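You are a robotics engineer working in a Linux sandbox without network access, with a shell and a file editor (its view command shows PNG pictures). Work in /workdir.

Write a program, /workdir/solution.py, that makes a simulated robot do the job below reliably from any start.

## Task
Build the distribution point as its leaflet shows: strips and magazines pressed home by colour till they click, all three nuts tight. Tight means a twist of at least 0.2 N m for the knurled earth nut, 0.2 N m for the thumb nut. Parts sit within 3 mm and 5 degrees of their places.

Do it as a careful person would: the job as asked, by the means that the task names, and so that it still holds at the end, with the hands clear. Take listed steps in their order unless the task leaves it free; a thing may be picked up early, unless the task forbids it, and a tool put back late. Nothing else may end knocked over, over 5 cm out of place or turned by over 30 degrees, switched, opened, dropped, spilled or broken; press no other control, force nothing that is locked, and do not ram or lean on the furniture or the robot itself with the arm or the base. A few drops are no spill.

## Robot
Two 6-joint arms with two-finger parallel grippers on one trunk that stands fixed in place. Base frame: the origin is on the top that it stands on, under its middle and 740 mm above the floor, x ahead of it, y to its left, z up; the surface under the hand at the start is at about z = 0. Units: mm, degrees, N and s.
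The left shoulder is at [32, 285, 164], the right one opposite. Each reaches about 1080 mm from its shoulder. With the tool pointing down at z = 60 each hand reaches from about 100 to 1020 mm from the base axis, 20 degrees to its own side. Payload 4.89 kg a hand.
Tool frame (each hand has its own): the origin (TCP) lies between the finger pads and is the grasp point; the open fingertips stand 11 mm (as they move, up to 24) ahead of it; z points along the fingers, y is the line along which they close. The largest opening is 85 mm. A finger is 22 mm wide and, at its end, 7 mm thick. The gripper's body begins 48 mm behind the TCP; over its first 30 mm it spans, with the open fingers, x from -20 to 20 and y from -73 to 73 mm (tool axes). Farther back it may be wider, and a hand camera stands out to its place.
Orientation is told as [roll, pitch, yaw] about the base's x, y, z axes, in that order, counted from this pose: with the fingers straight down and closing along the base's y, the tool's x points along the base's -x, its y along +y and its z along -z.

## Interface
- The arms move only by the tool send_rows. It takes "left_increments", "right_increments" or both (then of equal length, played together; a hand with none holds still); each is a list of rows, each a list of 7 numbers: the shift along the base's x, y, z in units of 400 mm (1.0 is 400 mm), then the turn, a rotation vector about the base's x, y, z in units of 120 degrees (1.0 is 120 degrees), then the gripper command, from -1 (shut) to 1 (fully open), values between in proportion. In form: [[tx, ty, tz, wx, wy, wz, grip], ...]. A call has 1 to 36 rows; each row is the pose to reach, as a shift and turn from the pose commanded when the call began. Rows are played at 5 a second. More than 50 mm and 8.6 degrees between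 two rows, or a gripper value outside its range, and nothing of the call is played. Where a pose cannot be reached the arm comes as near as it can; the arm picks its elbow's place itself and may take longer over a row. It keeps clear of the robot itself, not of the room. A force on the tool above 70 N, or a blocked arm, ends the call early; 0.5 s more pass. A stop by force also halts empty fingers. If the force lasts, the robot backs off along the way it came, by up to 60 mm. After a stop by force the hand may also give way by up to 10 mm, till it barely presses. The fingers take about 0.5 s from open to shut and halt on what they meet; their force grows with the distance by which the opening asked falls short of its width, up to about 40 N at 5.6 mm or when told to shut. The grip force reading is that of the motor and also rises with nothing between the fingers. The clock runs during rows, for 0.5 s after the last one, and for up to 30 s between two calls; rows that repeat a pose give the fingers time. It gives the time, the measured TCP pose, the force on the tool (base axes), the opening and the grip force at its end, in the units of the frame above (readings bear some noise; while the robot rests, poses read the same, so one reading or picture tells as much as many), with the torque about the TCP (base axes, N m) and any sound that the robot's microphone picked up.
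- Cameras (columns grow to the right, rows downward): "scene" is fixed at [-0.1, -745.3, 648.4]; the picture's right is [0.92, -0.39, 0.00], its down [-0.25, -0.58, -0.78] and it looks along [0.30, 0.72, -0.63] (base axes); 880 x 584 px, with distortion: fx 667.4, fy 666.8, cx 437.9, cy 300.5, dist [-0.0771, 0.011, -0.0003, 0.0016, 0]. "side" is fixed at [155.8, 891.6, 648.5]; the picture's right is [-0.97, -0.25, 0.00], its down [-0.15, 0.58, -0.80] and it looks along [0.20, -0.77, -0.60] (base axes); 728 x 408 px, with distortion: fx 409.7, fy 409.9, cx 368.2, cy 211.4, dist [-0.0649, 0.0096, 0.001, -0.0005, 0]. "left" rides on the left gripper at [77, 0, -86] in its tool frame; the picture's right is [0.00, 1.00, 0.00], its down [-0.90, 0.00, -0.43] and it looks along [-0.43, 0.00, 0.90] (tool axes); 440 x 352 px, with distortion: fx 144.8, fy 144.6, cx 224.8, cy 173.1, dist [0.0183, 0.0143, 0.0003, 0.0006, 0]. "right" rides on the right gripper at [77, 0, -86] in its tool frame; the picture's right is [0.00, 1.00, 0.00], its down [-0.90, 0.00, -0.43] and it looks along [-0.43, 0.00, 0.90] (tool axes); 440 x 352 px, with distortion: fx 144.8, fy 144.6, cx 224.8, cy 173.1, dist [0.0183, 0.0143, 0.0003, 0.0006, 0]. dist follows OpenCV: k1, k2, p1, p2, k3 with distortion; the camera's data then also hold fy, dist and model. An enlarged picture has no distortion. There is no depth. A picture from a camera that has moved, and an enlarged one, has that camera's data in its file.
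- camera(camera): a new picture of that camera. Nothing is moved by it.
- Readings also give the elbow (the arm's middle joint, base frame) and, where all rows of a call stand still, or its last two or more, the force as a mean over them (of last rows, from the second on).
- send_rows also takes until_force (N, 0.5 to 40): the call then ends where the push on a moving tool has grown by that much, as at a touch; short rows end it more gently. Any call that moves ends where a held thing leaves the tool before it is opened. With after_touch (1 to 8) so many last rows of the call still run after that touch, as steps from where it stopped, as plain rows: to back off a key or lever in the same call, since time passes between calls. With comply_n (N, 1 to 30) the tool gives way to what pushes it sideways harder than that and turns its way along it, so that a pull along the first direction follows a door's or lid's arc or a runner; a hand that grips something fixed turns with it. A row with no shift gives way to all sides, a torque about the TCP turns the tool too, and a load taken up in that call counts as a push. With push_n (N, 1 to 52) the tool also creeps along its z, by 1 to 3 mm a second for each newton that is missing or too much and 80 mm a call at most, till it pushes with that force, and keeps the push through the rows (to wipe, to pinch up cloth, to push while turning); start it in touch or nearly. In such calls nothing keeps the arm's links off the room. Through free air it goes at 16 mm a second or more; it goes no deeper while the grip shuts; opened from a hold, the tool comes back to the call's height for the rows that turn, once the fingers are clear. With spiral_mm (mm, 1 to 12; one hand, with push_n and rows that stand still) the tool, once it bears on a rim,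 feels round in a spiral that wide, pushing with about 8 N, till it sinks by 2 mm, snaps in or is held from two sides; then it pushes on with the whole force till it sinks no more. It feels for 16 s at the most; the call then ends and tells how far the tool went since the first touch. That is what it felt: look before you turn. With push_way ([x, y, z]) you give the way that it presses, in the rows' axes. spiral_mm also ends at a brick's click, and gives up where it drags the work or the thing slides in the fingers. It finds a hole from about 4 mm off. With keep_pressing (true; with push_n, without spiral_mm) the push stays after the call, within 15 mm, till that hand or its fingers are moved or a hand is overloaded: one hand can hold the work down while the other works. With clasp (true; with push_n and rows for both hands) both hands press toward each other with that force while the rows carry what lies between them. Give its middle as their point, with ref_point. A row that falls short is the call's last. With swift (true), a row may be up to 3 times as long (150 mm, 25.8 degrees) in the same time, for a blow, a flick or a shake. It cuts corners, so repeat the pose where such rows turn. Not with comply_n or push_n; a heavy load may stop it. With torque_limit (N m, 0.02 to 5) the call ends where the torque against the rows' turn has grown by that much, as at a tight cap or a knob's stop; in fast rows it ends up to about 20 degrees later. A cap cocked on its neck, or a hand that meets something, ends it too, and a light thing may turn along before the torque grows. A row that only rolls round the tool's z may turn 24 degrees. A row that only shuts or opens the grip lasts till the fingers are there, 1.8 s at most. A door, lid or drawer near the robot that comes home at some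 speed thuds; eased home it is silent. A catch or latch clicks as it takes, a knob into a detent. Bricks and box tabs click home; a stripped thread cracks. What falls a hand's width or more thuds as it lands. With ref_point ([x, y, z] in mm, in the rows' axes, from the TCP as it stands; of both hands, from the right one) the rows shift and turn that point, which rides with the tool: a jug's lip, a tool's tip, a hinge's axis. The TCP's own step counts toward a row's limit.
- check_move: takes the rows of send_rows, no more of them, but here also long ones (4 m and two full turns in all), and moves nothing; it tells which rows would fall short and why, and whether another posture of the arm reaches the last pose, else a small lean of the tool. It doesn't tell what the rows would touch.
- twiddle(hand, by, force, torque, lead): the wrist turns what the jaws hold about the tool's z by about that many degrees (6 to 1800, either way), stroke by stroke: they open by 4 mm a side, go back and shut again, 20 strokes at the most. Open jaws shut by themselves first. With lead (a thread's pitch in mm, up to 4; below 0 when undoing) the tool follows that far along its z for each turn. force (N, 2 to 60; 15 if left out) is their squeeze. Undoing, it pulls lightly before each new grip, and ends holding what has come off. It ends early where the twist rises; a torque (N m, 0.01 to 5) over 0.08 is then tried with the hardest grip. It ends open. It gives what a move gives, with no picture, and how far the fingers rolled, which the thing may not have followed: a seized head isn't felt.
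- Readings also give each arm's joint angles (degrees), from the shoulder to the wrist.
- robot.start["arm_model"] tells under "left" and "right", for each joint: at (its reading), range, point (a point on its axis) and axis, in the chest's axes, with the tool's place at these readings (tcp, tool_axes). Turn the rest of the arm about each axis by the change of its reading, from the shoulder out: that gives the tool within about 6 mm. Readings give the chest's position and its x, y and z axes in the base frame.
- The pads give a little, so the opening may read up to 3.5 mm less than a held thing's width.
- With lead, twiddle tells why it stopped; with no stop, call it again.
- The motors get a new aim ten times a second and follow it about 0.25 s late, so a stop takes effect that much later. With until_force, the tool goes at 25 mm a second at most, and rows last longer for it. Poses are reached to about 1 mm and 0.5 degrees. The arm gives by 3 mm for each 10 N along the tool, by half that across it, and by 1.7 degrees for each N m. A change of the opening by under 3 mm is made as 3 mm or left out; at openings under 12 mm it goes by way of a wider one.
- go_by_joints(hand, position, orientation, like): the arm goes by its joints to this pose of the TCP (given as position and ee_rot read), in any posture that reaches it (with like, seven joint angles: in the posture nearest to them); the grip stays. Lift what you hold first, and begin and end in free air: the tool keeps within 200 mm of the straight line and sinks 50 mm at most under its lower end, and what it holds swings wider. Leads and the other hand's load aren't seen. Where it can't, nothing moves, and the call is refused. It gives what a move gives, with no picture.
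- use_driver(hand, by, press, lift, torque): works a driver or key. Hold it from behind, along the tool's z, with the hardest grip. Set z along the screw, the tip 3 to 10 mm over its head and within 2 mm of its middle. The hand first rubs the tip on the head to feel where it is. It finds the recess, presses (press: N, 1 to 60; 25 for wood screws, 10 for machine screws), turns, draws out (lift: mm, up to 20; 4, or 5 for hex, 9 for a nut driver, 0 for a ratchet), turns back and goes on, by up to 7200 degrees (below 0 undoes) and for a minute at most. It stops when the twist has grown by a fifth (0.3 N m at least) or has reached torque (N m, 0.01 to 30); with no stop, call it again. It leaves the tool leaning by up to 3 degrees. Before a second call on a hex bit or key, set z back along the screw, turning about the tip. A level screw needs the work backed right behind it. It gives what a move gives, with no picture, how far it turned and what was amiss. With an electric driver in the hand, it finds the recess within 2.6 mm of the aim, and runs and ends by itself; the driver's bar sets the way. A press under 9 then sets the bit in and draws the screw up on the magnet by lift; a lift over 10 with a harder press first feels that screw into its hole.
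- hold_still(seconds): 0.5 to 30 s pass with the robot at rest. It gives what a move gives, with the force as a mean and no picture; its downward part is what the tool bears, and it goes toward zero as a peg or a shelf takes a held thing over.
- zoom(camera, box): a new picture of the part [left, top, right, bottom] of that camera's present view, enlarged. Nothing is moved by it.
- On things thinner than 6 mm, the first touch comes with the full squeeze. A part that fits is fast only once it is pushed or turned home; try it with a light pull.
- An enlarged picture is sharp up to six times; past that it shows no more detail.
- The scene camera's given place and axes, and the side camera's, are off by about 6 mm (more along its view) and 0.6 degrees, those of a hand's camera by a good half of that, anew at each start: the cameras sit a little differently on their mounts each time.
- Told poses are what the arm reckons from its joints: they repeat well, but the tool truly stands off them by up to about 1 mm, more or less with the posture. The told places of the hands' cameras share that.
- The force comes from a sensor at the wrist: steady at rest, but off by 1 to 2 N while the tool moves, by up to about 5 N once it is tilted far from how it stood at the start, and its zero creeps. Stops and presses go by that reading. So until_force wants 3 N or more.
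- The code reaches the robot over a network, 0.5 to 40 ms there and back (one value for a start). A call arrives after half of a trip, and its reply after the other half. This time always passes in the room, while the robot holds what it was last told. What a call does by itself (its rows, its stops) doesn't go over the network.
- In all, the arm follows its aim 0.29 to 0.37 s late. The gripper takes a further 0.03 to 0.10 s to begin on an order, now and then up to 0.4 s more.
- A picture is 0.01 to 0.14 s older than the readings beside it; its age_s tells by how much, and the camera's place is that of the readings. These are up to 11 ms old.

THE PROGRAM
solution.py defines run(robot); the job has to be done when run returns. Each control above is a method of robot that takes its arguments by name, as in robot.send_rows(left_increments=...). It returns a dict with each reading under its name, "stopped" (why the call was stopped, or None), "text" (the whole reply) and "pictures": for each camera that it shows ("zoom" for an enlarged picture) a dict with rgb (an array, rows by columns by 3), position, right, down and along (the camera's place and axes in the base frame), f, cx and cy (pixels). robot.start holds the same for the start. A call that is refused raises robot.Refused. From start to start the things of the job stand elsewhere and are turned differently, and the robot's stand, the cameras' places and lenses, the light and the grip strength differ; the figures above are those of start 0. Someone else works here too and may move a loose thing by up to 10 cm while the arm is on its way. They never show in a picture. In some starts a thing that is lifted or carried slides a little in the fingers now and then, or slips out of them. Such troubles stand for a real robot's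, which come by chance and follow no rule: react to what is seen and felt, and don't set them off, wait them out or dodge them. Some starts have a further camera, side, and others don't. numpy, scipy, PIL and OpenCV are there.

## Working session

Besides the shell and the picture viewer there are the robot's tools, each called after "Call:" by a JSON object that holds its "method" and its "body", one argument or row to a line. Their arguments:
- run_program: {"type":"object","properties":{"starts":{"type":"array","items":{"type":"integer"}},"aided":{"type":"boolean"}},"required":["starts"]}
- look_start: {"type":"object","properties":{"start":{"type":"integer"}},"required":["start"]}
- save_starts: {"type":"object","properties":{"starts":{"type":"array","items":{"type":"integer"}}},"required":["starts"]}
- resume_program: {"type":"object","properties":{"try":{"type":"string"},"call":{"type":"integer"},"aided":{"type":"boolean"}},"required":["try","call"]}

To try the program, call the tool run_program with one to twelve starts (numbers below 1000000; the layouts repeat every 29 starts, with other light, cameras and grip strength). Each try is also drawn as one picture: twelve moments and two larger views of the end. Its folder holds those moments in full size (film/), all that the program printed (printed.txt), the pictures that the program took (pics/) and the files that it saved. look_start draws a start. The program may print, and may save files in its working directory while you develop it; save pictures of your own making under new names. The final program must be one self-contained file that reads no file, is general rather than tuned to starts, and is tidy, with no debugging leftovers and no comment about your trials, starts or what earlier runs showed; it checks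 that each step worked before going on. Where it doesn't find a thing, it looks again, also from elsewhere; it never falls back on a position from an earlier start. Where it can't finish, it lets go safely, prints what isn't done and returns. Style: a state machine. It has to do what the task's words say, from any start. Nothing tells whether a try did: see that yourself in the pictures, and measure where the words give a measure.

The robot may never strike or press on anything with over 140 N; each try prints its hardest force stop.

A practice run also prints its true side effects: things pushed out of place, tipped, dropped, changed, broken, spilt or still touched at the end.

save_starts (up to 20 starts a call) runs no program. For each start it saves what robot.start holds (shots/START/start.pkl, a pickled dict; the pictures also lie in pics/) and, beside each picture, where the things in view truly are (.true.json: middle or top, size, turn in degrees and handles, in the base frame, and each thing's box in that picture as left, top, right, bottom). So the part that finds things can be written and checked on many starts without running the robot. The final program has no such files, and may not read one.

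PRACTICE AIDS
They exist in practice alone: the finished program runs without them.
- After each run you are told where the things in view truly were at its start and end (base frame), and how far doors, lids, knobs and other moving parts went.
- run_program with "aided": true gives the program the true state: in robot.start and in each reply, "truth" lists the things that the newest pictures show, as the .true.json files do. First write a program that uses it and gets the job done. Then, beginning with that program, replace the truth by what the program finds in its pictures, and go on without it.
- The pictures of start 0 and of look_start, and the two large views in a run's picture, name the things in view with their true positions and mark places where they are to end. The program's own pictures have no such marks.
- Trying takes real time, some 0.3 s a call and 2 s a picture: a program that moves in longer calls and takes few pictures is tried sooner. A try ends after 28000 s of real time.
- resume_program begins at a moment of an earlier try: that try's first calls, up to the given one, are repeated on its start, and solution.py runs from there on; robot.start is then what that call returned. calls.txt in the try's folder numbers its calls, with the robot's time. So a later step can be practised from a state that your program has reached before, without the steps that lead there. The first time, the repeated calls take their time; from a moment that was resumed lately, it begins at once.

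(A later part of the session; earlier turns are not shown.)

```bash
cd /workdir/dev; cat a_geom.py b_things.py
```

```text
"""Builds the distribution point: earth bar and nut, grommets, strips, magazines, cover and thumb nuts.

The hand cameras are calibrated on the fingers, every thing is measured by fitting its edges to enlarged
pictures, and a state machine takes the parts through find, pick, turn over, fit and check.
Units are mm, degrees, N and s; poses are 4 x 4 matrices in the base frame unless named otherwise.
"""
import collections
import contextlib
import copy
import dataclasses
import functools
import itertools
import math
import typing

import cv2
import numpy as np
from scipy.spatial.transform import Rotation

# ---------------------------------------------------------------------------------------------- geometry

X, Y, Z = np.eye(3)


def pose(rot=None, at=(0, 0, 0)):
    out = np.eye(4)
    if rot is not None:
        out[:3, :3] = rot
    out[:3, 3] = at
    return out


def shift(x=0.0, y=0.0, z=0.0):
    return pose(at=(x, y, z))


def rotvec_matrix(radians):
    return cv2.Rodrigues(np.asarray(radians, float))[0]


def turn(axis, degrees):
    return pose(rotvec_matrix(np.asarray(axis, float) * math.radians(degrees)))


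def inv(p):
    return pose(p[:3, :3].T, -p[:3, :3].T @ p[:3, 3])


def apply(p, points):
    return np.asarray(points, float) @ p[:3, :3].T + p[:3, 3]


def unit(v):
    return v / np.maximum(np.linalg.norm(v, axis=-1, keepdims=True), 1e-12)


def rotvec_of(p):
    """The turn of a pose as a rotation vector in degrees."""
    return Rotation.from_matrix(p[:3, :3]).as_rotvec(degrees=True)


def from_twist(twist):
    """A pose from a shift and a rotation vector in degrees."""
    return pose(rotvec_matrix(np.radians(twist[3:])), twist[:3])


def to_twist(p):
    return np.concatenate([p[:3, 3], rotvec_of(p)])


def gap(a, b):
    """Distance and angle between two poses."""
    d = to_twist(inv(a) @ b)
    return np.linalg.norm(d[:3]), np.linalg.norm(d[3:])


def heading(p):
    return math.degrees(math.atan2(p[1, 0], p[0, 0]))


def on_table(x, y, yaw):
    return shift(x, y) @ turn(Z, yaw)


def wrap(degrees):
    return (degrees + 180.0) % 360.0 - 180.0


def lattice(*axes):
    return np.stack(np.meshgrid(*axes, indexing="ij"), -1)


def ramp(values, low, high):
    return np.clip((values - low) / (high - low), 0, 1)


class Solid:
    """A rigid thing made of boxes and upright cylinders, with the edges that a picture of it shows."""

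    def __init__(self, boxes=(), cylinders=(), rings=(), lines=(), spacing=2.0):
        # boxes: (x0, x1, y0, y1, z0, z1, colour); cylinders: (x, y, radius, z0, z1, colour)
        # rings: (x, y, z, radius) and lines: (start, end) are further edges; a colour ending in "~" shows none
        spans = np.array([b[:6] for b in boxes], float).reshape(-1, 3, 2)
        self.low, self.high = spans.min(2), spans.max(2)
        self.cylinders = np.array([c[:5] for c in cylinders], float).reshape(-1, 5)
        self.colours = [b[6] for b in boxes] + [c[5] for c in cylinders]
        self.spacing = spacing
        c = self.cylinders
        self.all_low = np.vstack([self.low, np.c_[c[:, :2] - c[:, 2:3], c[:, 3]]])
        self.all_high = np.vstack([self.high, np.c_[c[:, :2] + c[:, 2:3], c[:, 4]]])
        self.bounds = np.array([self.all_low.min(0), self.all_high.max(0)])
        self.corners = np.array(list(itertools.product(*self.bounds.T)))
        edges = [*self._box_edges(), *self._round_edges(rings), *self._line_edges(lines)]
        edges = np.vstack(edges) if edges else np.zeros((0, 9))
        self.points, self.tangents, self.outward = edges[:, :3], edges[:, 3:6], edges[:, 6:]

    def piece_at(self, points):
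        """The index of the last piece that holds each point, or -1."""
        p = points[:, None]
        c = self.cylinders
        in_box = ((p > self.low) & (p < self.high)).all(2)
        in_cylinder = (np.hypot(p[..., 0] - c[:, 0], p[..., 1] - c[:, 1]) < c[:, 2]) \
            & (p[..., 2] > c[:, 3]) & (p[..., 2] < c[:, 4])
        inside = np.hstack([in_box, in_cylinder])
        return np.where(inside.any(1), inside.shape[1] - 1 - inside[:, ::-1].argmax(1), -1)

    def _true_edges(self, points, tangents, first, second):
        """Keeps the points where the surface bends or changes its colour."""
        offsets = np.array([a * first + b * second for a, b in ((1, 1), (1, -1), (-1, -1), (-1, 1))])
        pieces = np.array([self.piece_at(points + 0.03 * o) for o in offsets])
        names = np.array(self.colours + [""])[pieces]
        filled = pieces >= 0
        kinds = np.array([len(set(n) - {""}) for n in names.T])
        count = filled.sum(0)
        keep = ((count == 1) | (count == 3) | ((count == 2) & (kinds == 2))) & ~np.char.endswith(names, "~").any(0)
        outward = unit((offsets * ~filled[..., None]).sum(0))
        return np.hstack([points, tangents, outward])[keep]

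    def _box_edges(self):
        for low, high in zip(self.low, self.high):
            for axis in range(3):
                length = high[axis] - low[axis]
                if length < 2.5:
                    continue
                count = max(1, int(length / self.spacing))
                u, v = (axis + 1) % 3, (axis + 2) % 3
                for a, b in itertools.product((low[u], high[u]), (low[v], high[v])):
                    points = np.zeros((count, 3))
                    points[:, axis] = low[axis] + (np.arange(count) + 0.5) * length / count
                    points[:, u], points[:, v] = a, b
                    along, first, second = (np.tile(np.eye(3)[k], (count, 1)) for k in (axis, u, v))
                    yield self._true_edges(points, along, first, second)

    def _round_edges(self, rings):
        circles = [(x, y, z, r, False) for x, y, r, z0, z1 in self.cylinders for z in (z0, z1)]
        for x, y, z, radius, drawn in circles + [(*ring, True) for ring in rings]:
            count = max(16, int(2 * math.pi * radius / self.spacing))
            angle = np.arange(count) * 2 * math.pi / count
            radial = np.c_[np.cos(angle), np.sin(angle), np.zeros(count)]
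            points, tangents, up = (x, y, z) + radius * radial, np.cross(Z, radial), np.tile(Z, (count, 1))
            yield np.hstack([points, tangents, up]) if drawn else self._true_edges(points, tangents, radial, up)

    @staticmethod
    def _line_edges(lines, count=12):
        for start, end in np.array(lines, float):
            points = np.linspace(start, end, count)
            yield np.hstack([points, np.tile(unit(end - start), (count, 1)), np.zeros((count, 3))])

    def with_edges(self, points, tangents):
        """The same shape with no other edges than these."""
        twin = copy.copy(self)
        twin.points, twin.tangents, twin.outward, twin.spacing = points, tangents, 0 * points, math.inf
        return twin

    def edges_from(self, eye):
        """Edge points, their tangents and outward directions, with the outlines of cylinders seen from the eye."""
        points, tangents, outward = [self.points], [self.tangents], [self.outward]
        for (x, y, radius, z0, z1), colour in zip(self.cylinders, self.colours[len(self.low):]):
            count = int((z1 - z0) / self.spacing)
            distance = math.hypot(eye[0] - x, eye[1] - y)
            if count < 2 or distance < 1.5 * radius or colour.endswith("~"):
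                continue
            for sign in (1, -1):
                angle = math.atan2(eye[1] - y, eye[0] - x) + sign * math.acos(radius / distance)
                radial = np.array([math.cos(angle), math.sin(angle), 0.0])
                heights = z0 + (np.arange(count) + 0.5) * (z1 - z0) / count
                points.append((x, y, 0) + radius * radial + heights[:, None] * Z)
                tangents.append(np.tile(Z, (count, 1)))
                outward.append(np.tile(radial, (count, 1)))
        return np.vstack(points), np.vstack(tangents), np.vstack(outward)

    def first_hit(self, starts, ends, margin=0.0):
        """For each segment the piece that it meets first (or -1), and how far along it that is."""
        starts, ends = np.broadcast_arrays(starts, ends)
        way = ends - starts
        way = np.where(np.abs(way) < 1e-9, 1e-9, way)
        a = (self.all_low - margin - starts[:, None]) / way[:, None]
        b = (self.all_high + margin - starts[:, None]) / way[:, None]
        enter, leave = np.minimum(a, b).max(2), np.maximum(a, b).min(2)
        if len(self.cylinders):
            offset = starts[:, None, :2] - self.cylinders[:, :2]
            square = (way[:, :2] ** 2).sum(1)[:, None]
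            middle = -(offset * way[:, None, :2]).sum(2) / square
            spread = middle ** 2 - ((offset ** 2).sum(2) - (self.cylinders[:, 2] + margin) ** 2) / square
            half = np.where(spread > 0, np.sqrt(np.abs(spread)), -1e9)
            n = len(self.low)
            enter[:, n:] = np.maximum(enter[:, n:], middle - half)
            leave[:, n:] = np.minimum(leave[:, n:], middle + half)
        enter = np.where((enter < leave) & (leave > 0) & (enter < 1), enter, np.inf)
        depth = enter.min(1)
        return np.where(np.isfinite(depth), enter.argmin(1), -1), depth

    def distance(self, points):
        """How far each point is from the pieces' bounding boxes (below 0 inside)."""
        d = np.maximum(self.all_low - points[:, None], points[:, None] - self.all_high)
        return (np.linalg.norm(np.maximum(d, 0), axis=2) + np.minimum(d.max(2), 0)).min(1)


def mirrored(boxes, x=False, y=False):
    """The boxes together with their mirror images."""
    boxes = list(boxes)
    if x:
        boxes += [(-b[1], -b[0], *b[2:]) for b in boxes]
    if y:
        boxes += [(b[0], b[1], -b[3], -b[2], *b[4:]) for b in boxes]
    return boxes


# ------------------------------------------------------------------------------------------------ things
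# Each thing's frame has its origin under its middle as it stands upright, x along its length.

ROW_Y = {"green": -12.0, "orange": 26.0, "blue": 64.0}     # the strips' rows across the case
STUD_Y, POST_X, SLOT_X = -60.0, 87.0, 65.0
WALL_TOP, STUD_TOP, POST_TOP, COVER_TOP = 31.0, 45.0, 98.0, 56.0
HANDLE = (-34.45, 34.45, -6.7, 6.7, 54, 74.3)


def case_solid(colour, fine):
    boxes = [(-106, 106, -94, 94, 0, 4.5, "grey"), (-106, 106, 90.1, 94, 0, WALL_TOP, "grey"),
             (-53, 53, -94, -90.1, 0, WALL_TOP, "grey"), (-106, 106, -94, -90.1, 0, 11.1, "grey"),
             (-35.8, 35.8, STUD_Y - 10.3, STUD_Y + 10.3, 1, 20.7, "grey")]
    boxes += mirrored([(102.1, 106, -94, 94, 0, WALL_TOP, "grey"), (77, 106, -94, -90.1, 0, WALL_TOP, "grey"),
                       (52.35, 65.7, -27.8, 80, 1, 20.9, "grey")], x=True)
    boxes += [(-52, 52, y - 7, y + 7, 3, 4.5, stripe) for stripe, y in ROW_Y.items()]
    cylinders = [(0, STUD_Y, 3, 10, STUD_TOP - 1.2, "brass")]
    for x in (POST_X, -POST_X):
        cylinders += [(x, 0, 2.9, 20, POST_TOP - 1.6, "grey"), (x, 0, 6, 1, 29.4, "grey")]
    if fine:
        boxes += mirrored([(52.6, 66.1, y - 13.5, y + 13.5, 19, 29.4, "grey~") for y in ROW_Y.values()], x=True)
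        boxes += mirrored([(24, 34.5, STUD_Y + s * 7, STUD_Y + s * 10.5, 10, 25, "grey~") for s in (1, -1)], x=True)
    return Solid(boxes, cylinders, spacing=3.0)


def strip_solid(colour, fine):
    boxes = [(-62, 62, -10, 10, 0, 19.8, colour)] + mirrored([(-52, 52, 3, 9, 19, 24.6, colour)], y=True)
    return Solid(boxes + mirrored([(-51.3, 51.3, 3, 9, 24.5, 31.4, "white")], y=True), spacing=1.5)


def magazine_solid(colour, fine):
    boxes = [(-57.75, 57.75, -10.95, 10.95, 10.8, 27.4, colour), (-48, 48, -2.8, 2.8, 1.6, 11, "brass")]
    boxes += mirrored([(52.5, 57.75, -10.95, 10.95, 0, 11, colour)], x=True)
    if fine:
        boxes += [(-53, 53, -6.45, 6.45, 27, 27.8, "black")]
        boxes += [(10.4 * i - 50.55, 10.4 * i - 43.05, -5.15, 5.15, 27, 28.5, "white") for i in range(10)]
    else:
        boxes += [(-52, 52, -6, 6, 27, 28, "white")]
    return Solid(boxes, spacing=1.5)


def bar_solid(colour, fine):
    rings = [(0, 0, 12, 3.8)] + [(x, 0, 12, 2.95) for x in (-30, -21, 21, 30)]
    return Solid([(-35.75, 35.75, -6.85, 6.85, 0, 12, colour)], rings=rings, spacing=1.0)


def grommet_solid(colour, fine):
    boxes = mirrored([(-15.9, 15.9, 2.55, 7.45, 0, 19.2, colour)], y=True) + [(-11.6, 11.6, -4, 4, 0, 19.2, colour)]
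    return Solid(boxes, spacing=1.0)


def nut_solid(colour, fine):
    cylinders = [(0, 0, 13, 5.3, 15.4, colour), (0, 0, 8, 0, 6, colour)]
    return Solid(cylinders=cylinders, rings=[(0, 0, 15.9, 3.3)], spacing=1.0)


def cover_solid(colour, fine):
    """The cover's opaque parts: its rim, corner posts, handle and the rings round its holes."""
    boxes = mirrored([(102.8, 106.25, -94.25, 94.25, 0, 7.8, colour)], x=True)
    boxes += mirrored([(-106.25, 106.25, 90.8, 94.25, 0, 7.8, colour)], y=True)
    boxes += mirrored([(102.8, 106.25, 90.8, 94.25, 0, 54, colour)], x=True, y=True)
    rings = [(x, 0, 54.1, r) for x in (POST_X, -POST_X) for r in (3.9, 9.35)]
    return Solid(boxes + [(*HANDLE, colour)], rings=rings, spacing=2.0)


@dataclasses.dataclass(frozen=True)
class Kind:
    """What all things of one kind have in common."""
    name: str
    solid: typing.Callable      # makes its shape from a colour, in fine or in coarse detail
    patch: tuple                # by which it is noticed from above: length, width, height, and breadth of its border
    rests: tuple = ((0, 0, 1),)     # its own axes that may point up as it lies on the table
    width: float = 0.0          # between the fingers, as it stands upright
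    tips: float = 3.0           # how far over its underside the fingertips stay
    entry: float = 0.0          # how far over its seat it first meets the case
    inside: float = 0.0         # how far over its seat it is surely past that rim
    push: float = 10.0          # the force that takes it home
    snaps: bool = False


SIDES = ((0, 0, 1), (0, 1, 0), (0, -1, 0))
CASE = Kind("case", case_solid, (212, 188, 10, 9))
COVER = Kind("cover", cover_solid, CASE.patch, width=14, tips=59, entry=14, inside=5)
BAR = Kind("bar", bar_solid, (72, 15, 8, 8), width=14, tips=2, entry=23, inside=2)
NUT = Kind("nut", nut_solid, (24, 24, 9, 12), width=26, tips=4, entry=11, inside=8.5)
GROMMET = Kind("grommet", grommet_solid, (32, 17, 11, 9), width=15, entry=20, inside=14, push=18)
STRIP = Kind("strip", strip_solid, (120, 24, 16, 12), SIDES, width=20, entry=9, inside=4.5, push=32, snaps=True)
MAGAZINE = Kind("magazine", magazine_solid, STRIP.patch, SIDES, width=22, tips=6, entry=11, inside=5, push=32, snaps=True)


class Thing:
    """A thing of the job: its shape, its seat in the case, and where it is believed to be."""

    def __init__(self, name, kind, colour, seat=(0, 0, 0)):
        self.name, self.kind, self.colour, self.seat = name, kind, colour, shift(*seat)
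        self.solid, self.sketch = kind.solid(colour, True), kind.solid(colour, False)
        self.halo = "black" if kind is COVER else colour        # the shade that should not go on round it
        low, high = self.solid.bounds
        self.size, self.middle = high - low, (low + high) / 2
        top = COVER_TOP if kind is COVER else high[2]
        blocks = [(low[0], high[0], low[1], high[1], 0, top, "~")] + [(*HANDLE, "~")] * (kind is COVER)
        self.block = self.solid if kind is CASE else Solid(blocks)
        hull = lattice(*[np.linspace(a, b, 2 + int((b - a) / 30)) for a, b in zip(low, (*high[:2], top))]).reshape(-1, 3)
        self.hull = np.c_[hull, np.zeros(len(hull))]
        self.pose = None        # in the base frame, while it lies loose
        self.score = 0.0        # how well it matched the picture there
        self.last_place = None  # where to look first when it is lost
        self.seated = False     # it sits at its seat, or (a nut) on its thread
        self.tight = False      # a nut has taken the torque
        self.done = False

    def lose(self, at):
        self.pose, self.score, self.last_place = None, 0.0, apply(at, self.middle)[:2]

    def is_over(self, case, at):
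        """Whether with that pose it stands upright in the way into its seat."""
        offset = inv(case @ self.seat) @ at
        lined_up = self.kind is NUT or abs(offset[1, 0]) < 0.05
        return lined_up and offset[2, 2] > 0.99 and np.linalg.norm(offset[:2, 3]) < 2.5 and offset[2, 3] < self.kind.inside

    def resting(self, up):
        """Its pose with the given axis of its own upward and its middle over the origin of the table."""
        up = np.asarray(up, float)
        along = Z if up[0] else X
        lying = pose(np.array([along, np.cross(up, along), up]))
        return shift(z=abs(up @ self.size) / 2) @ lying @ pose(at=-self.middle)

    def width(self, up):
        """The opening of fingers that hold it from the side of that axis."""
        return self.kind.width if up[2] else self.size[2]

    def grip(self, up, yaw=0.0, along=0.0, lean=0.0, tilt=0.0):
        """The tool's pose in the thing's frame for a grip from the side of that axis.

        The tool leans about the line along which its fingers close, and tilts across that line.
        """
        tips = (self.kind.tips if up[2] > 0 else 3.0) + np.abs(np.sin(np.radians([lean, tilt]))) @ (11, 19)
        turned = turn(Z, yaw) @ turn(Y, lean) @ turn(X, tilt) @ TOOL_DOWN
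        return inv(self.resting(up)) @ shift(along, 0, tips) @ turned @ shift(z=-fingertip(self.width(up)))

    def squared(self, hold):
        """Its pose in the tool frame once the pads have lined it up between them."""
        across = unit(hold[1, :3] * (1, 1, 0)) if self.kind is NUT else nearest_axis(hold[1, :3])
        turned = rotvec_matrix(np.cross(hold[:3, :3] @ across, Y)) @ hold[:3, :3]
        return pose(turned, apply(hold, self.middle) * (1, 0, 1) - turned @ self.middle)


def nearest_axis(direction):
    return np.sign(direction) * (np.arange(3) == np.abs(direction).argmax())


def make_parts():
    """The parts in the leaflet's order."""
    parts = [Thing("earth bar", BAR, "brass", (0, STUD_Y, 22)), Thing("earth nut", NUT, "brass", (0, STUD_Y, 34))]
    ends = (("first", 1), ("second", -1))
    parts += [Thing(f"{name} grommet", GROMMET, "black", (end * SLOT_X, -92, 12)) for name, end in ends]
    parts += [Thing(f"{colour} {kind.name}", kind, colour, (0, y, z))
              for kind, z in ((STRIP, 22), (MAGAZINE, 43)) for colour, y in ROW_Y.items()]
    parts += [Thing("cover", COVER, "grey", (0, 0, 32))]
    return parts + [Thing(f"{name} thumb nut", NUT, "black", (end * POST_X, 0, 32 + COVER_TOP)) for name, end in ends]
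```

```bash
cd /workdir/dev; cat c_vision.py
```

```text
# ------------------------------------------------------------------------------------------------ vision

SHADES = ("green", "orange", "blue", "brass", "black", "white", "grey", "wood")
CELL = 2.5                      # the pitch of maps of the table


def camera_pose(picture):
    axes = np.c_[picture["right"], picture["down"], picture["along"]]
    return pose(Rotation.from_matrix(axes).as_matrix(), picture["position"])


def sample(image, pixels, smooth=cv2.INTER_LINEAR):
    """The image's values at an (m, n, 2) array of pixels."""
    return cv2.remap(image, np.ascontiguousarray(pixels, np.float32), None, smooth, borderMode=cv2.BORDER_REPLICATE)


def twists_within(reach, step):
    """Twists on a grid that reaches so far to both sides in each of the six directions."""
    counts = np.round(np.divide(reach, step)).astype(int)
    return lattice(*[np.arange(-n, n + 1) for n in counts]).reshape(-1, 6) * np.asarray(step, float)


def twisted(start, frame, twist):
    """The pose after a twist that is given in the frame's axes and about its origin."""
    return frame @ from_twist(twist) @ inv(frame) @ start


def shades_of(rgb):
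    """How much each pixel looks like each of the SHADES, with the table's wood as the reference."""
    red, green, blue = np.log(cv2.GaussianBlur(rgb.astype(np.float32), (0, 0), 0.5) + 10).transpose(2, 0, 1)
    warm, cold, light = red - green, blue - green, (red + green + blue) / 3
    woody = (np.abs(warm - 0.15) < 0.12) & (np.abs(cold + 0.26) < 0.12)
    if woody.mean() > 0.08:
        warm, cold = warm - np.median(warm[woody]) + 0.17, cold - np.median(cold[woody]) - 0.24
        light = light - np.median(light[woody])
    else:
        light = light - np.median(light)
    chroma = np.hypot(warm, cold)
    neutral, dark = ramp(chroma, 0.2, 0.1), ramp(light, -0.5, -0.8)
    return np.array([ramp(np.minimum(-warm, -warm - 1.2 * cold), 0.08, 0.2),
                     ramp(warm, 0.27, 0.38) * ramp(cold, -0.1, -0.2),
                     ramp(cold, 0.12, 0.28),
                     ramp(-cold - 1.4 * warm, 0.07, 0.17) * ramp(warm, -0.08, -0.02),
                     dark * ramp(chroma, 0.45, 0.35),
                     neutral * ramp(light, -0.3, 0.0),
                     neutral * (1 - dark),
                     ramp(np.hypot(warm - 0.17, cold + 0.24), 0.14, 0.07) * (1 - dark)])


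class View:
    """An enlarged picture of a hand camera, and the ways to lay a model over it."""

    def __init__(self, picture, mount):
        self.rgb = picture["rgb"]
        self.size = np.array(self.rgb.shape[1::-1])
        self.f, self.centre = picture["f"], np.array([picture["cx"], picture["cy"]])
        self.pose = camera_pose(picture) @ mount
        self.eye = self.pose[:3, 3]
        self.tone = self.rgb.astype(np.float32)
        grain = np.median(np.abs(self.tone - cv2.GaussianBlur(self.tone, (0, 0), 1.2))[::3, ::3])
        self.tone *= 0.9 / max(grain, 0.9)
        self.shades = shades_of(self.rgb)
        self.free = np.ones(self.rgb.shape[:2], np.uint8)       # pixels that the robot does not fill
        self.screens = []                                       # (solid, pose) of what may stand in the way

    def blank_out(self, balls):
        angle = np.radians(np.arange(0, 360, 30))[:, None]
        for *middle, radius in balls:
            if apply(inv(self.pose), middle)[2] > radius + 20:
                first = unit(np.cross(middle - self.eye, self.pose[:3, 0]))
                second = unit(np.cross(middle - self.eye, first))
                rim = self.project(middle + (radius + 3) * (first * np.cos(angle) + second * np.sin(angle)))
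                cv2.fillConvexPoly(self.free, rim.round().astype(np.int32), 0)

    def project(self, points):
        local = apply(inv(self.pose), points)
        return local[..., :2] / np.maximum(local[..., 2:], 1.0) * self.f + self.centre

    def project_twisted(self, points, frame, twists):
        """Pixels of the points for each of the twists."""
        seen = inv(self.pose) @ frame
        turns = seen[:3, :3] @ Rotation.from_rotvec(twists[:, 3:], degrees=True).as_matrix()
        local = apply(inv(frame), points).astype(np.float32) @ turns.transpose(0, 2, 1).astype(np.float32)
        local += apply(seen, twists[:, :3])[:, None].astype(np.float32)
        return local[..., :2] / local[..., 2:] * np.float32(self.f) + self.centre.astype(np.float32)

    def rays(self, pixels):
        """The lines of sight through the pixels, each as a long vector from the eye."""
        return 2000 * np.c_[(pixels - self.centre) / self.f, np.ones(len(pixels))] @ self.pose[:3, :3].T

    def scale(self, point):
        """Pixels to a millimetre at this point."""
        return self.f / max(apply(inv(self.pose), point)[2], 1.0)

    def indices(self, pixels):
        """The rows and columns of the nearest pixels."""
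        nearest = np.clip(pixels + 0.5, 0, self.size - 1).astype(int)
        return nearest[..., 1], nearest[..., 0]

    def covers(self, pixels, border=0.0):
        inside = ((pixels >= border) & (pixels <= self.size - 1 - border)).all(-1)
        return inside & (self.free[self.indices(pixels)] > 0)

    def shows(self, points, border=0.0):
        """Which points lie in the picture with nothing known in front of them."""
        shown = self.covers(self.project(points), border)
        for solid, at in self.screens:
            shown &= solid.first_hit(apply(inv(at), points), apply(inv(at), self.eye), 1.0)[0] < 0
        return shown

    # colours

    def plan(self, shade, cells):
        """The shade at each of a map's cells, and which of them the picture covers."""
        pixels = self.project(cells)
        return sample(self.shades[SHADES.index(shade)], pixels), self.covers(pixels)

    def notice(self, shade, patch, count):
        """The likeliest places (score, x, y, yaw) of a patch of this shade with another shade round it."""
        length, width, height, border = patch
        cells = lattice(np.arange(-100, 760, CELL), self.eye[1] + np.arange(-450, 450, CELL), [height])[:, :, 0]
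        amount, covered = self.plan(shade, cells)
        amount = (amount * covered).astype(np.float32)
        reach = np.arange(-math.ceil(math.hypot(length, width) / 2 / CELL) - 4, 1) * CELL
        offsets = lattice(*[np.r_[reach, -reach[-2::-1]]] * 2)
        yaws, scores = np.arange(0, 180, 180 if length == width else 7.5), []
        for yaw in yaws:
            beyond = (np.abs(offsets @ turn(Z, yaw)[:2, :2]) - (length / 2, width / 2)).max(2)
            inside, around = ramp(beyond, 1.25, -1.25) * (beyond >= -border), 1.0 * ((beyond > 3) & (beyond < 9))
            scores.append(cv2.filter2D(amount, -1, inside / inside.sum() - around / around.sum()))
        best, places = np.max(scores, 0), []
        while len(places) < count and best.max() > 0.18:
            row, column = np.unravel_index(best.argmax(), best.shape)
            yaw = yaws[np.argmax([score[row, column] for score in scores])]
            places.append((best[row, column], *cells[row, column, :2], yaw))
            along = (cells[..., :2] - cells[row, column, :2]) @ turn(Z, yaw)[:2, :2]
            best[(np.abs(along) < (0.7 * length, 0.8 * width)).all(2)] = 0
        return places

    def surface(self, solid, at, shade):
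        """Points of the solid's visible surface and of a halo round it, their shades and weights, and the share shown."""
        corners = self.project(apply(at, solid.corners))
        halo = 4 * self.scale(apply(at, solid.bounds.mean(0)))
        low, high = corners.min(0) - halo, corners.max(0) + halo
        step = math.sqrt(np.prod(high - low) / 2500)
        pixels = lattice(np.arange(low[0], high[0], step), np.arange(low[1], high[1], step)).reshape(-1, 2)
        rays = self.rays(pixels)
        eye, ends = apply(inv(at), self.eye), apply(inv(at), self.eye + rays)
        near, depth = solid.first_hit(eye, ends, 3.5)
        rays, ends, depth = rays[near >= 0], ends[near >= 0], depth[near >= 0]
        piece, inner = solid.first_hit(eye, ends)
        points = self.eye + rays * np.where(piece >= 0, inner, depth)[:, None]
        shades = np.array([SHADES.index(name.strip("~")) for name in solid.colours + [shade]])[piece]
        shown = self.shows(points)
        inside = shown & (piece >= 0)
        weights = 1 / np.sqrt(np.bincount(shades[inside], minlength=len(SHADES)) + 20)[shades]    # small patches count
        weights *= np.where(piece >= 0, 1.0, -0.7) / max(weights[inside].sum(), 1)
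        return points[shown], shades[shown], weights[shown], inside.sum() / max((piece >= 0).sum(), 1)

    def likeness(self, solid, at, shade):
        """How well the picture's colours fit the solid (1 at best), and the share of it that is in view."""
        points, shades, weights, shown = self.surface(solid, at, shade)
        return self.shades[(shades, *self.indices(self.project(points)))] @ weights, shown

    # edges

    def outline(self, solid, at, border):
        """The solid's visible edge points, and the edges' normals in the picture."""
        eye = apply(inv(at), self.eye)
        points, tangents, outward = solid.edges_from(eye)
        free = solid.first_hit(points + 0.1 * (outward + unit(eye - points)), eye)[0] < 0
        points, ahead = apply(at, points[free]), apply(at, (points + 0.1 * tangents)[free])
        shown = self.shows(points, border)
        return points[shown], unit(self.project(ahead[shown]) - self.project(points[shown]))[:, ::-1] * (1, -1)

    def nearest_edges(self, pixels, normals, reach):
        """How far along each normal the picture has an edge, and how strong that is."""
        steps = np.arange(-reach - 1, reach + 1.01, 0.5)
        lines = pixels[:, None] + steps[:, None] * normals[:, None]
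        along = (normals[:, ::-1] * (1, -1))[:, None]
        profile = sum(sample(self.tone, lines + k * along, cv2.INTER_CUBIC) for k in range(-2, 3)) / 5
        slope = np.linalg.norm(profile[:, 3:] - profile[:, :-3], axis=2) / 1.5
        steps = (steps[3:] + steps[:-3]) / 2
        peaks = (slope[:, 1:-1] > slope[:, :-2]) & (slope[:, 1:-1] >= slope[:, 2:])
        merit = peaks * np.sqrt(slope[:, 1:-1]) * np.exp(-0.5 * (steps[1:-1] / (0.6 * reach)) ** 2)
        best, rows = merit.argmax(1) + 1, np.arange(len(pixels))
        before, top, after = slope[rows, best - 1], slope[rows, best], slope[rows, best + 1]
        offsets = steps[best] + 0.25 * (before - after) / np.minimum(before - 2 * top + after, -1e-6)
        return np.where(peaks.any(1), offsets, reach), np.where(peaks.any(1), top, 0.0)

    def fit(self, solid, start, frame, spread, reach=1.5, twist=(0,) * 6):
        """Fits a pose to the edges within reach (mm); spread is its uncertainty in the frame's six directions.

        Gives the pose, and the share of the solid's edges that the picture bears out.
        """
        twist, spread, share = np.array(twist, float), np.array(spread, float), 0.0
        scale = self.scale(apply(start, solid.bounds.mean(0)))
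        fine = max(1.5, 0.5 * scale)
        for window in [*np.geomspace(max(reach * scale, fine), fine, 4), fine]:
            points, normals = self.outline(solid, twisted(start, frame, twist), window + 3)
            if len(points) < 12:
                return start, 0.0
            offsets, strength = self.nearest_edges(self.project(points), normals, window)
            nudged = self.project_twisted(points, frame, np.vstack([np.zeros(6), 0.1 * np.eye(6)]))
            slopes = ((nudged[1:] - nudged[0]) * normals).sum(2).T / 0.1
            trust = np.clip((strength - 1.5) / 6, 0, 1) * 60 / len(points) / (fine / 5) ** 2
            step = np.zeros(6)
            for width in np.geomspace(window, max(window / 3, fine / 2), 4):
                weights = trust / (1 + ((offsets - slopes @ step) / width) ** 2) ** 2
                step = np.linalg.solve(slopes.T @ (slopes * weights[:, None]) + np.diag(spread ** -2.0),
                                       slopes.T @ (weights * offsets) - twist / spread ** 2)
            twist += step
            share = np.mean((np.abs(offsets - slopes @ step) < 0.45 * fine) & (strength > 2.5))
        return twisted(start, frame, twist), share

    def edge_field(self):
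        """The direction of the edge at each pixel, as a vector at the doubled angle."""
        soft = cv2.GaussianBlur(self.tone, (0, 0), 0.9)
        across, down = (cv2.Sobel(soft, cv2.CV_32F, *order) / 8 for order in ((1, 0), (0, 1)))
        tensor = np.dstack([(across ** 2 - down ** 2).sum(2), (2 * across * down).sum(2)])
        return tensor / (np.linalg.norm(tensor, axis=2, keepdims=True) + 16)

    def trace(self, solid, at):
        """A copy of the solid that has the edges which this picture shows on it."""
        grid = lattice(*[np.arange(4.0, n - 4, 3) for n in self.size]).reshape(-1, 2)
        eye = apply(inv(at), self.eye)
        grid = grid[solid.first_hit(eye, apply(inv(at), self.eye + self.rays(grid)), 1.0)[0] >= 0]
        field = self.edge_field[self.indices(grid)]
        angle = np.arctan2(field[:, 1], field[:, 0]) / 2
        normals = np.c_[np.cos(angle), np.sin(angle)]
        offsets, strength = self.nearest_edges(grid, normals, 1.5)
        pixels = grid + offsets[:, None] * normals
        rays, beside = (self.rays(p) for p in (pixels, pixels + normals[:, ::-1] * (1, -1)))
        depth = solid.first_hit(eye, apply(inv(at), self.eye + rays), 0.4)[1]
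        clear = np.isfinite(depth) & (strength > 4) & (np.linalg.norm(field, axis=1) > 0.35)
        points = self.eye + rays[clear] * depth[clear, None]
        shown = self.shows(points)
        return solid.with_edges(apply(inv(at), points[shown]), unit(beside - rays)[clear][shown] @ at[:3, :3])

    def search(self, solid, start, frame, spread, reach, step, shade=None, tries=3):
        """Like fit, but begins at the most promising twists within reach; a shade lets the colours count too.

        Gives the pose and how well it fits (1 at best).
        """
        twists, coarse = twists_within(reach, step), max(step[:3])
        blur = max(0.8, 0.4 * coarse * self.scale(apply(start, solid.bounds.mean(0))))
        field = cv2.GaussianBlur(self.edge_field, (0, 0), blur)
        scores = np.full(len(twists), -1.0)
        for turned in np.unique(twists[:, 3:], axis=0):
            members, middle = (twists[:, 3:] == turned).all(1), np.r_[0, 0, 0, turned]
            at, shifts = twisted(start, frame, middle), twists[members] - middle
            points, normals = self.outline(solid, at, 2)
            if len(points) < 12:
                continue
            keep = slice(None, None, 1 + len(points) // 250)
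            wanted = np.c_[normals[keep, 0] ** 2 - normals[keep, 1] ** 2, 2 * normals[keep, 0] * normals[keep, 1]]
            scores[members] = (sample(field, self.project_twisted(points[keep], frame, shifts)) * wanted).sum(2).mean(1)
            if shade:
                points, shades, weights, _ = self.surface(solid, at, shade)
                scores[members] += self.shades[(shades, *self.indices(self.project_twisted(points, frame, shifts)))] @ weights
        results = []
        for _ in range(min(tries, len(twists))):
            best = twists[scores.argmax()]
            at, share = self.fit(solid, start, frame, spread, coarse, best)
            results.append((at, (share + self.likeness(solid, at, shade)[0]) / 2 if shade else share))
            scores[(np.abs(twists - best) < 1.5 * np.array(step)).all(1)] = -2
        return max(results, key=lambda result: result[1])
```

```bash
cd /workdir/dev; cat d_arm.py
```

```text
# -------------------------------------------------------------------------------------------------- arms

TOOL_DOWN = pose(np.diag([-1.0, 1.0, -1.0]))
CAMERA = shift(77, 0, -86) @ turn(Y, -25.5) @ turn(Z, 90)       # a hand camera in its tool's frame, as it is told
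FULL_OPENING = 85.3
MAX_ROWS = 36


class Trouble(Exception):
    """A step did not work out; the state machine decides what to do about it."""


def fingertip(opening):
    """How far the fingertips stand ahead of the TCP at this opening."""
    return math.sqrt(57.5 ** 2 - (opening / 2 - 5.7) ** 2) - 33.0


@functools.lru_cache
def hand_balls(opening):
    """Balls (x, y, z, radius) in the tool frame that cover the hand; the fingers are given as points."""
    tip, half = fingertip(opening), opening / 2
    finger = [(x, half + y, tip - z, 0) for x in (-11, 0, 11) for y in (0, 7) for z in (0, 9, 18, 28)]
    finger += [(x, half + 13.5, tip - z, 0) for x in (-7, 7) for z in (11, 20, 30)]
    finger += [(0, half + 7, tip - 42, 13), (0, half + 22, tip - 50, 11), (0, half / 2 + 42, tip / 2 - 58, 11),
               (0, 59, -80, 13), (9, half * 0.7 + 8, tip - 62, 11), (-9, half * 0.7 + 8, tip - 62, 11), (0, 22, -80, 21)]
    body = [(0, 0, -68, 20), (0, 0, -115, 41), (0, 0, -145, 41), (84, 0, -104, 24), (55, 0, -118, 12),
            (-44, 0, -104, 20), (-44, 0, -122, 20)]
    return np.array(finger + [(x, -y, z, r) for x, y, z, r in finger] + body, float)


@functools.lru_cache
def hand_solid(opening):
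    """What the hand hides from its own camera, in the tool frame."""
    tip, half = fingertip(opening), opening / 2
    return Solid(mirrored([(-11, 11, half, half + 7, tip - 38, tip, "~"), (-8, 8, half + 6, half + 14, tip - 38, tip - 8, "~"),
                           (-19, 19, half - 2, half + 36, -90, tip - 40, "~"), (-15, 15, half, half + 16, -90, tip - 35, "~")],
                          y=True) + [(-20, 20, -73, 73, -90, -57, "~")])


def chain(start, end, radius, count):
    return np.c_[np.linspace(start, end, count), np.full(count, radius)]


def moved(balls, by):
    return np.c_[apply(by, balls[:, :3]), balls[:, 3]]


def ball_gap(a, b):
    return (np.linalg.norm(a[:, None, :3] - b[:, :3], axis=2) - a[:, 3:] - b[:, 3]).min()


TRUNK = np.vstack([chain((0, 0, 10), (0, 0, 40), 42, 3), chain((-75, 0, 80), (0, 0, 80), 22, 5),
                   chain((-15, 0, 100), (-250, 0, 800), 24, 24)])


class Arm:
    """One arm: its kinematics, its readings and its moves.

    A stance is (azimuth, reach, height, pitch, bend, roll): the wrist's centre in cylinder coordinates about
    the arm's column, and the three wrist angles. The right arm is treated as the left one's mirror image.
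    """

    def __init__(self, robot, side):
        self.robot, self.side = robot, side
        self.mirror = np.array([1.0, 1.0 if side == "left" else -1.0, 1.0])
        model = robot.start["arm_model"][side]
        column, shoulder, _, elbow, wrist1, wrist2, wrist3 = np.array(model["point"]) * self.mirror
        across = np.array(model["axis"][1]) * self.mirror * self.mirror[1]
        self.column = column + np.array(robot.start["chest position"]) * self.mirror
        self.upper = np.linalg.norm(np.cross(elbow - shoulder, across))
        self.fore = np.linalg.norm(wrist1 - elbow)
        self.sideways = abs((wrist2 - column) @ across)
        self.knuckle = abs((wrist3 - wrist2) @ model["axis"][5] if side == "left" else
                           (wrist3 - wrist2) * self.mirror @ model["axis"][5])
        self.tool = np.linalg.norm(np.array(model["tcp"]) * self.mirror - wrist3) + self.knuckle
        self.lens = robot.start["pictures"][side]
        self.read(robot.start)
        self.at = self.measured                 # where the tool stands when nothing pushes it
        self.grip = 1.0
        self.mount, self.calibrated = np.eye(4), False      # how the camera truly sits against what is told of it
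        self.part, self.hold = None, None       # what the fingers hold, and its pose in the tool frame
        self.looks = None                       # its solid with the edges that it showed when it was gripped
        self.engaged = False                    # the hand is among things, and has to back out before it travels

    # kinematics

    def stance(self, tool):
        x_axis, z_axis, at = (tool[:3, k] * self.mirror for k in (0, 2, 3))
        centre = at - self.tool * z_axis - self.column
        reach = math.sqrt(max(centre[0] ** 2 + centre[1] ** 2 - self.sideways ** 2, 0.0))
        azimuth = math.atan2(centre[1], centre[0]) + math.atan2(self.sideways, reach)
        out = np.array([math.cos(azimuth), math.sin(azimuth), 0.0])
        across = np.array([-out[1], out[0], 0.0])
        knuckle = unit(np.cross(z_axis, across))
        angles = (math.atan2(knuckle @ out, knuckle[2]), math.acos(np.clip(-z_axis @ across, -1, 1)),
                  math.atan2(x_axis @ np.cross(z_axis, knuckle), -x_axis @ knuckle))
        pitch, bend, roll = np.degrees(angles)
        return np.array([wrap(math.degrees(azimuth)), reach, centre[2], wrap(pitch - 90) + 90, bend, roll])

    def _frame(self, stance):
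        azimuth, pitch, bend, roll = np.radians(stance[[0, 3, 4, 5]])
        out = np.array([math.cos(azimuth), math.sin(azimuth), 0.0])
        across = np.array([-out[1], out[0], 0.0])
        knuckle = out * math.sin(pitch) + Z * math.cos(pitch)
        down = out * math.cos(pitch) - Z * math.sin(pitch)
        z_axis = down * math.sin(bend) - across * math.cos(bend)
        x_axis = (down * math.cos(bend) + across * math.sin(bend)) * -math.sin(roll) - knuckle * math.cos(roll)
        centre = self.column + stance[1] * out - self.sideways * across + stance[2] * Z
        return out, across, knuckle, x_axis, z_axis, centre

    def tool_pose(self, stance):
        x_axis, z_axis, centre = (v * self.mirror for v in self._frame(stance)[3:])
        return pose(np.c_[x_axis, np.cross(z_axis, x_axis), z_axis], centre + self.tool * z_axis)

    def _shoulder_and_elbow(self, stance):
        pitch = math.radians(stance[3])
        out, up = stance[1] - self.knuckle * math.sin(pitch), stance[2] - self.knuckle * math.cos(pitch)
        cosine = (out ** 2 + up ** 2 - self.upper ** 2 - self.fore ** 2) / (2 * self.upper * self.fore)
        elbow = math.acos(np.clip(cosine, -1, 1))
        lead = math.atan2(self.fore * math.sin(elbow), self.upper + self.fore * math.cos(elbow))
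        return math.degrees(math.atan2(out, up) - lead), math.degrees(elbow)

    def slack(self, stance):
        """Degrees to the nearest limit of the joints' useful ranges (below 0 beyond it)."""
        shoulder, elbow = self._shoulder_and_elbow(stance)
        wrist = 90 + shoulder + elbow - stance[3]
        return min(160 - abs(stance[0]), shoulder + 78, 105 - shoulder, elbow - 16, 158 - elbow, wrist + 55, 262 - wrist,
                   stance[4] - 22, 158 - stance[4], 169 - abs(stance[5]), stance[1] - 60)

    def links(self, stance):
        """Balls that cover the column with the shoulder and upper arm, the forearm, and the wrist."""
        out, across, knuckle, _, z_axis, centre = self._frame(stance)
        lean = math.radians(self._shoulder_and_elbow(stance)[0])
        shoulder = self.column - 138 * across
        elbow = shoulder + self.upper * (out * math.sin(lean) + Z * math.cos(lean))
        wrist2 = centre - self.knuckle * knuckle
        wrist1 = wrist2 + 127 * across
        inner = [chain(self.column - 140 * Z, self.column + 10 * Z, 68, 4), chain(self.column, shoulder - 10 * across, 61, 4),
                 chain(shoulder, elbow, 52, 9), chain(elbow - 10 * across, elbow + 135 * across, 60, 4)]
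        fore = [chain(elbow + 131 * across, wrist1, 42, 9)]
        wrist = [chain(wrist1 + 15 * across, wrist2, 43, 4), chain(wrist2 - 18 * knuckle, centre, 43, 4),
                 chain(centre - 18 * z_axis, centre + 75 * z_axis, 43, 3)]
        return [np.vstack(balls) * (*self.mirror, 1) for balls in (inner, fore, wrist)]

    def body(self, tool=None, opening=None):
        """Balls that cover the whole arm and its hand."""
        tool = self.at if tool is None else tool
        hand = moved(hand_balls(self.opening if opening is None else opening), tool)
        return np.vstack(self.links(self.stance(tool)) + [hand])

    # readings and moves

    def read(self, reply):
        turned = Rotation.from_euler("xyz", reply[self.side + "_ee_rot"], degrees=True).as_matrix()
        self.measured = pose(turned, reply[self.side + "_position"]) @ TOOL_DOWN
        self.opening = reply[self.side + "_width"]
        self.force = np.array(reply.get(self.side + "_mean force", reply[self.side + "_force"]))
        self.moment = np.array(reply[self.side + "_moment"])
        self.reply = reply
        return reply

    def rows(self, path):
        """The path as rows; their rotation vectors run on steadily past half a turn."""
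        rows, last = [], np.zeros(3)
        for tool in path:
            turned = rotvec_of(tool @ inv(self.at))
            last = min(turned, turned - 360 * unit(turned), key=lambda option: np.linalg.norm(option - last))
            rows.append([*map(float, (tool[:3, 3] - self.at[:3, 3]) / 400), *map(float, last / 120), self.grip])
        return rows

    def send(self, path, opening=None, **options):
        """Plays one row for each pose of the path; an opening of 0 shuts the fingers with their whole force."""
        if opening is not None:
            self.grip = float(np.clip(2 * opening / FULL_OPENING - 1, -1, 1))
        reply = self.read(self.robot.send_rows(**{self.side + "_increments": self.rows(path)}, **options))
        distance, angle = gap(path[-1], self.measured)
        arrived = not reply["stopped"] and "push_n" not in options and distance < 2.0 and angle < 1.0
        self.at = path[-1] if arrived else self.measured
        return reply

    def line(self, goal, step=25.0):
        """Poses on the straight way to the goal, starting and ending gently."""
        twist = np.r_[goal[:3, 3] - self.at[:3, 3], rotvec_of(goal @ inv(self.at))]
        count = math.ceil(max(np.linalg.norm(twist[:3]) / step, np.linalg.norm(twist[3:]) / 6, 1e-6))
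        shares = (np.arange(count + 1) + 0.5).clip(max=count) / count if count > 1 else [1.0]
        return [pose(from_twist(twist * s)[:3, :3] @ self.at[:3, :3], self.at[:3, 3] + twist[:3] * s) for s in shares]

    def follow(self, path, opening=None):
        """Goes along the path through free air and comes to rest at its end."""
        path = list(path) + [path[-1]]
        while path:
            turns = 120 * np.array(self.rows(path[:MAX_ROWS]))[:, 3:6]
            playable = (np.linalg.norm(np.diff(turns, axis=0), axis=1) < 8.4) & (np.linalg.norm(turns[1:], axis=1) < 170)
            count = 1 + int(np.cumprod(playable).sum())
            reply = self.send(path[:count], opening)
            distance, angle = gap(path[count - 1], self.measured)
            if reply["stopped"] or distance > 6 or angle > 3:
                raise Trouble(f"the {self.side} arm did not get through: {reply['stopped'] or 'it fell short'}")
            path = path[count:]

    def slide(self, goal, opening=None, step=25.0):
        self.follow(self.line(goal, step), opening)

    def set_fingers(self, opening):
        self.send([self.at], opening)

    def sweep(self, stances, step=42.0):
        """Poses along the stances, spaced as one row may go."""
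        stances = np.array(stances)
        fine = np.vstack([np.linspace(a, b, 12, endpoint=False) for a, b in zip(stances, stances[1:])] + [stances[-1]])
        poses = [self.tool_pose(s) for s in fine]
        steps = [gap(a, b) for a, b in zip(poses, poses[1:])]
        length = np.r_[0, np.cumsum([max(distance / step, angle / 7.2, 1e-6) for distance, angle in steps])]
        count = math.ceil(length[-1])
        marks = (np.arange(count + 1) + 0.5).clip(max=count) * length[-1] / count
        return np.array([np.interp(marks, length, column) for column in fine.T]).T

    def swing(self, goal):
        """Goes a short way to the goal with each joint turning one way only."""
        self.follow([self.tool_pose(stance) for stance in self.sweep([self.stance(self.at), self.stance(goal)])])

    def can_play(self, path):
        """Whether the robot finds all of the path within its reach and clear of itself."""
        keep = np.unique(np.linspace(0, len(path) - 1, min(len(path), 30)).round().astype(int))
        reply = self.robot.check_move(**{self.side + "_increments": self.rows([path[i] for i in keep])})
        return "would fall short" not in reply["text"]

    def feel(self, way, force, step=3.0):
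        """Shifts the tool by that way until it meets the force; tells whether it did."""
        count = min(MAX_ROWS - 1, math.ceil(np.linalg.norm(way) / step))
        path = [pose(at=np.multiply(way, k / count)) @ self.at for k in range(1, count + 1)]
        stopped = self.send(path + path[-1:], until_force=force)["stopped"]
        if stopped and "force" not in stopped:
            raise Trouble(f"the {self.side} arm was stopped: {stopped}")
        return bool(stopped)

    def twiddle(self, **options):
        reply = self.read(self.robot.twiddle(hand=self.side, **options))
        self.at, self.grip = self.measured, 2 * self.opening / FULL_OPENING - 1
        return reply
```

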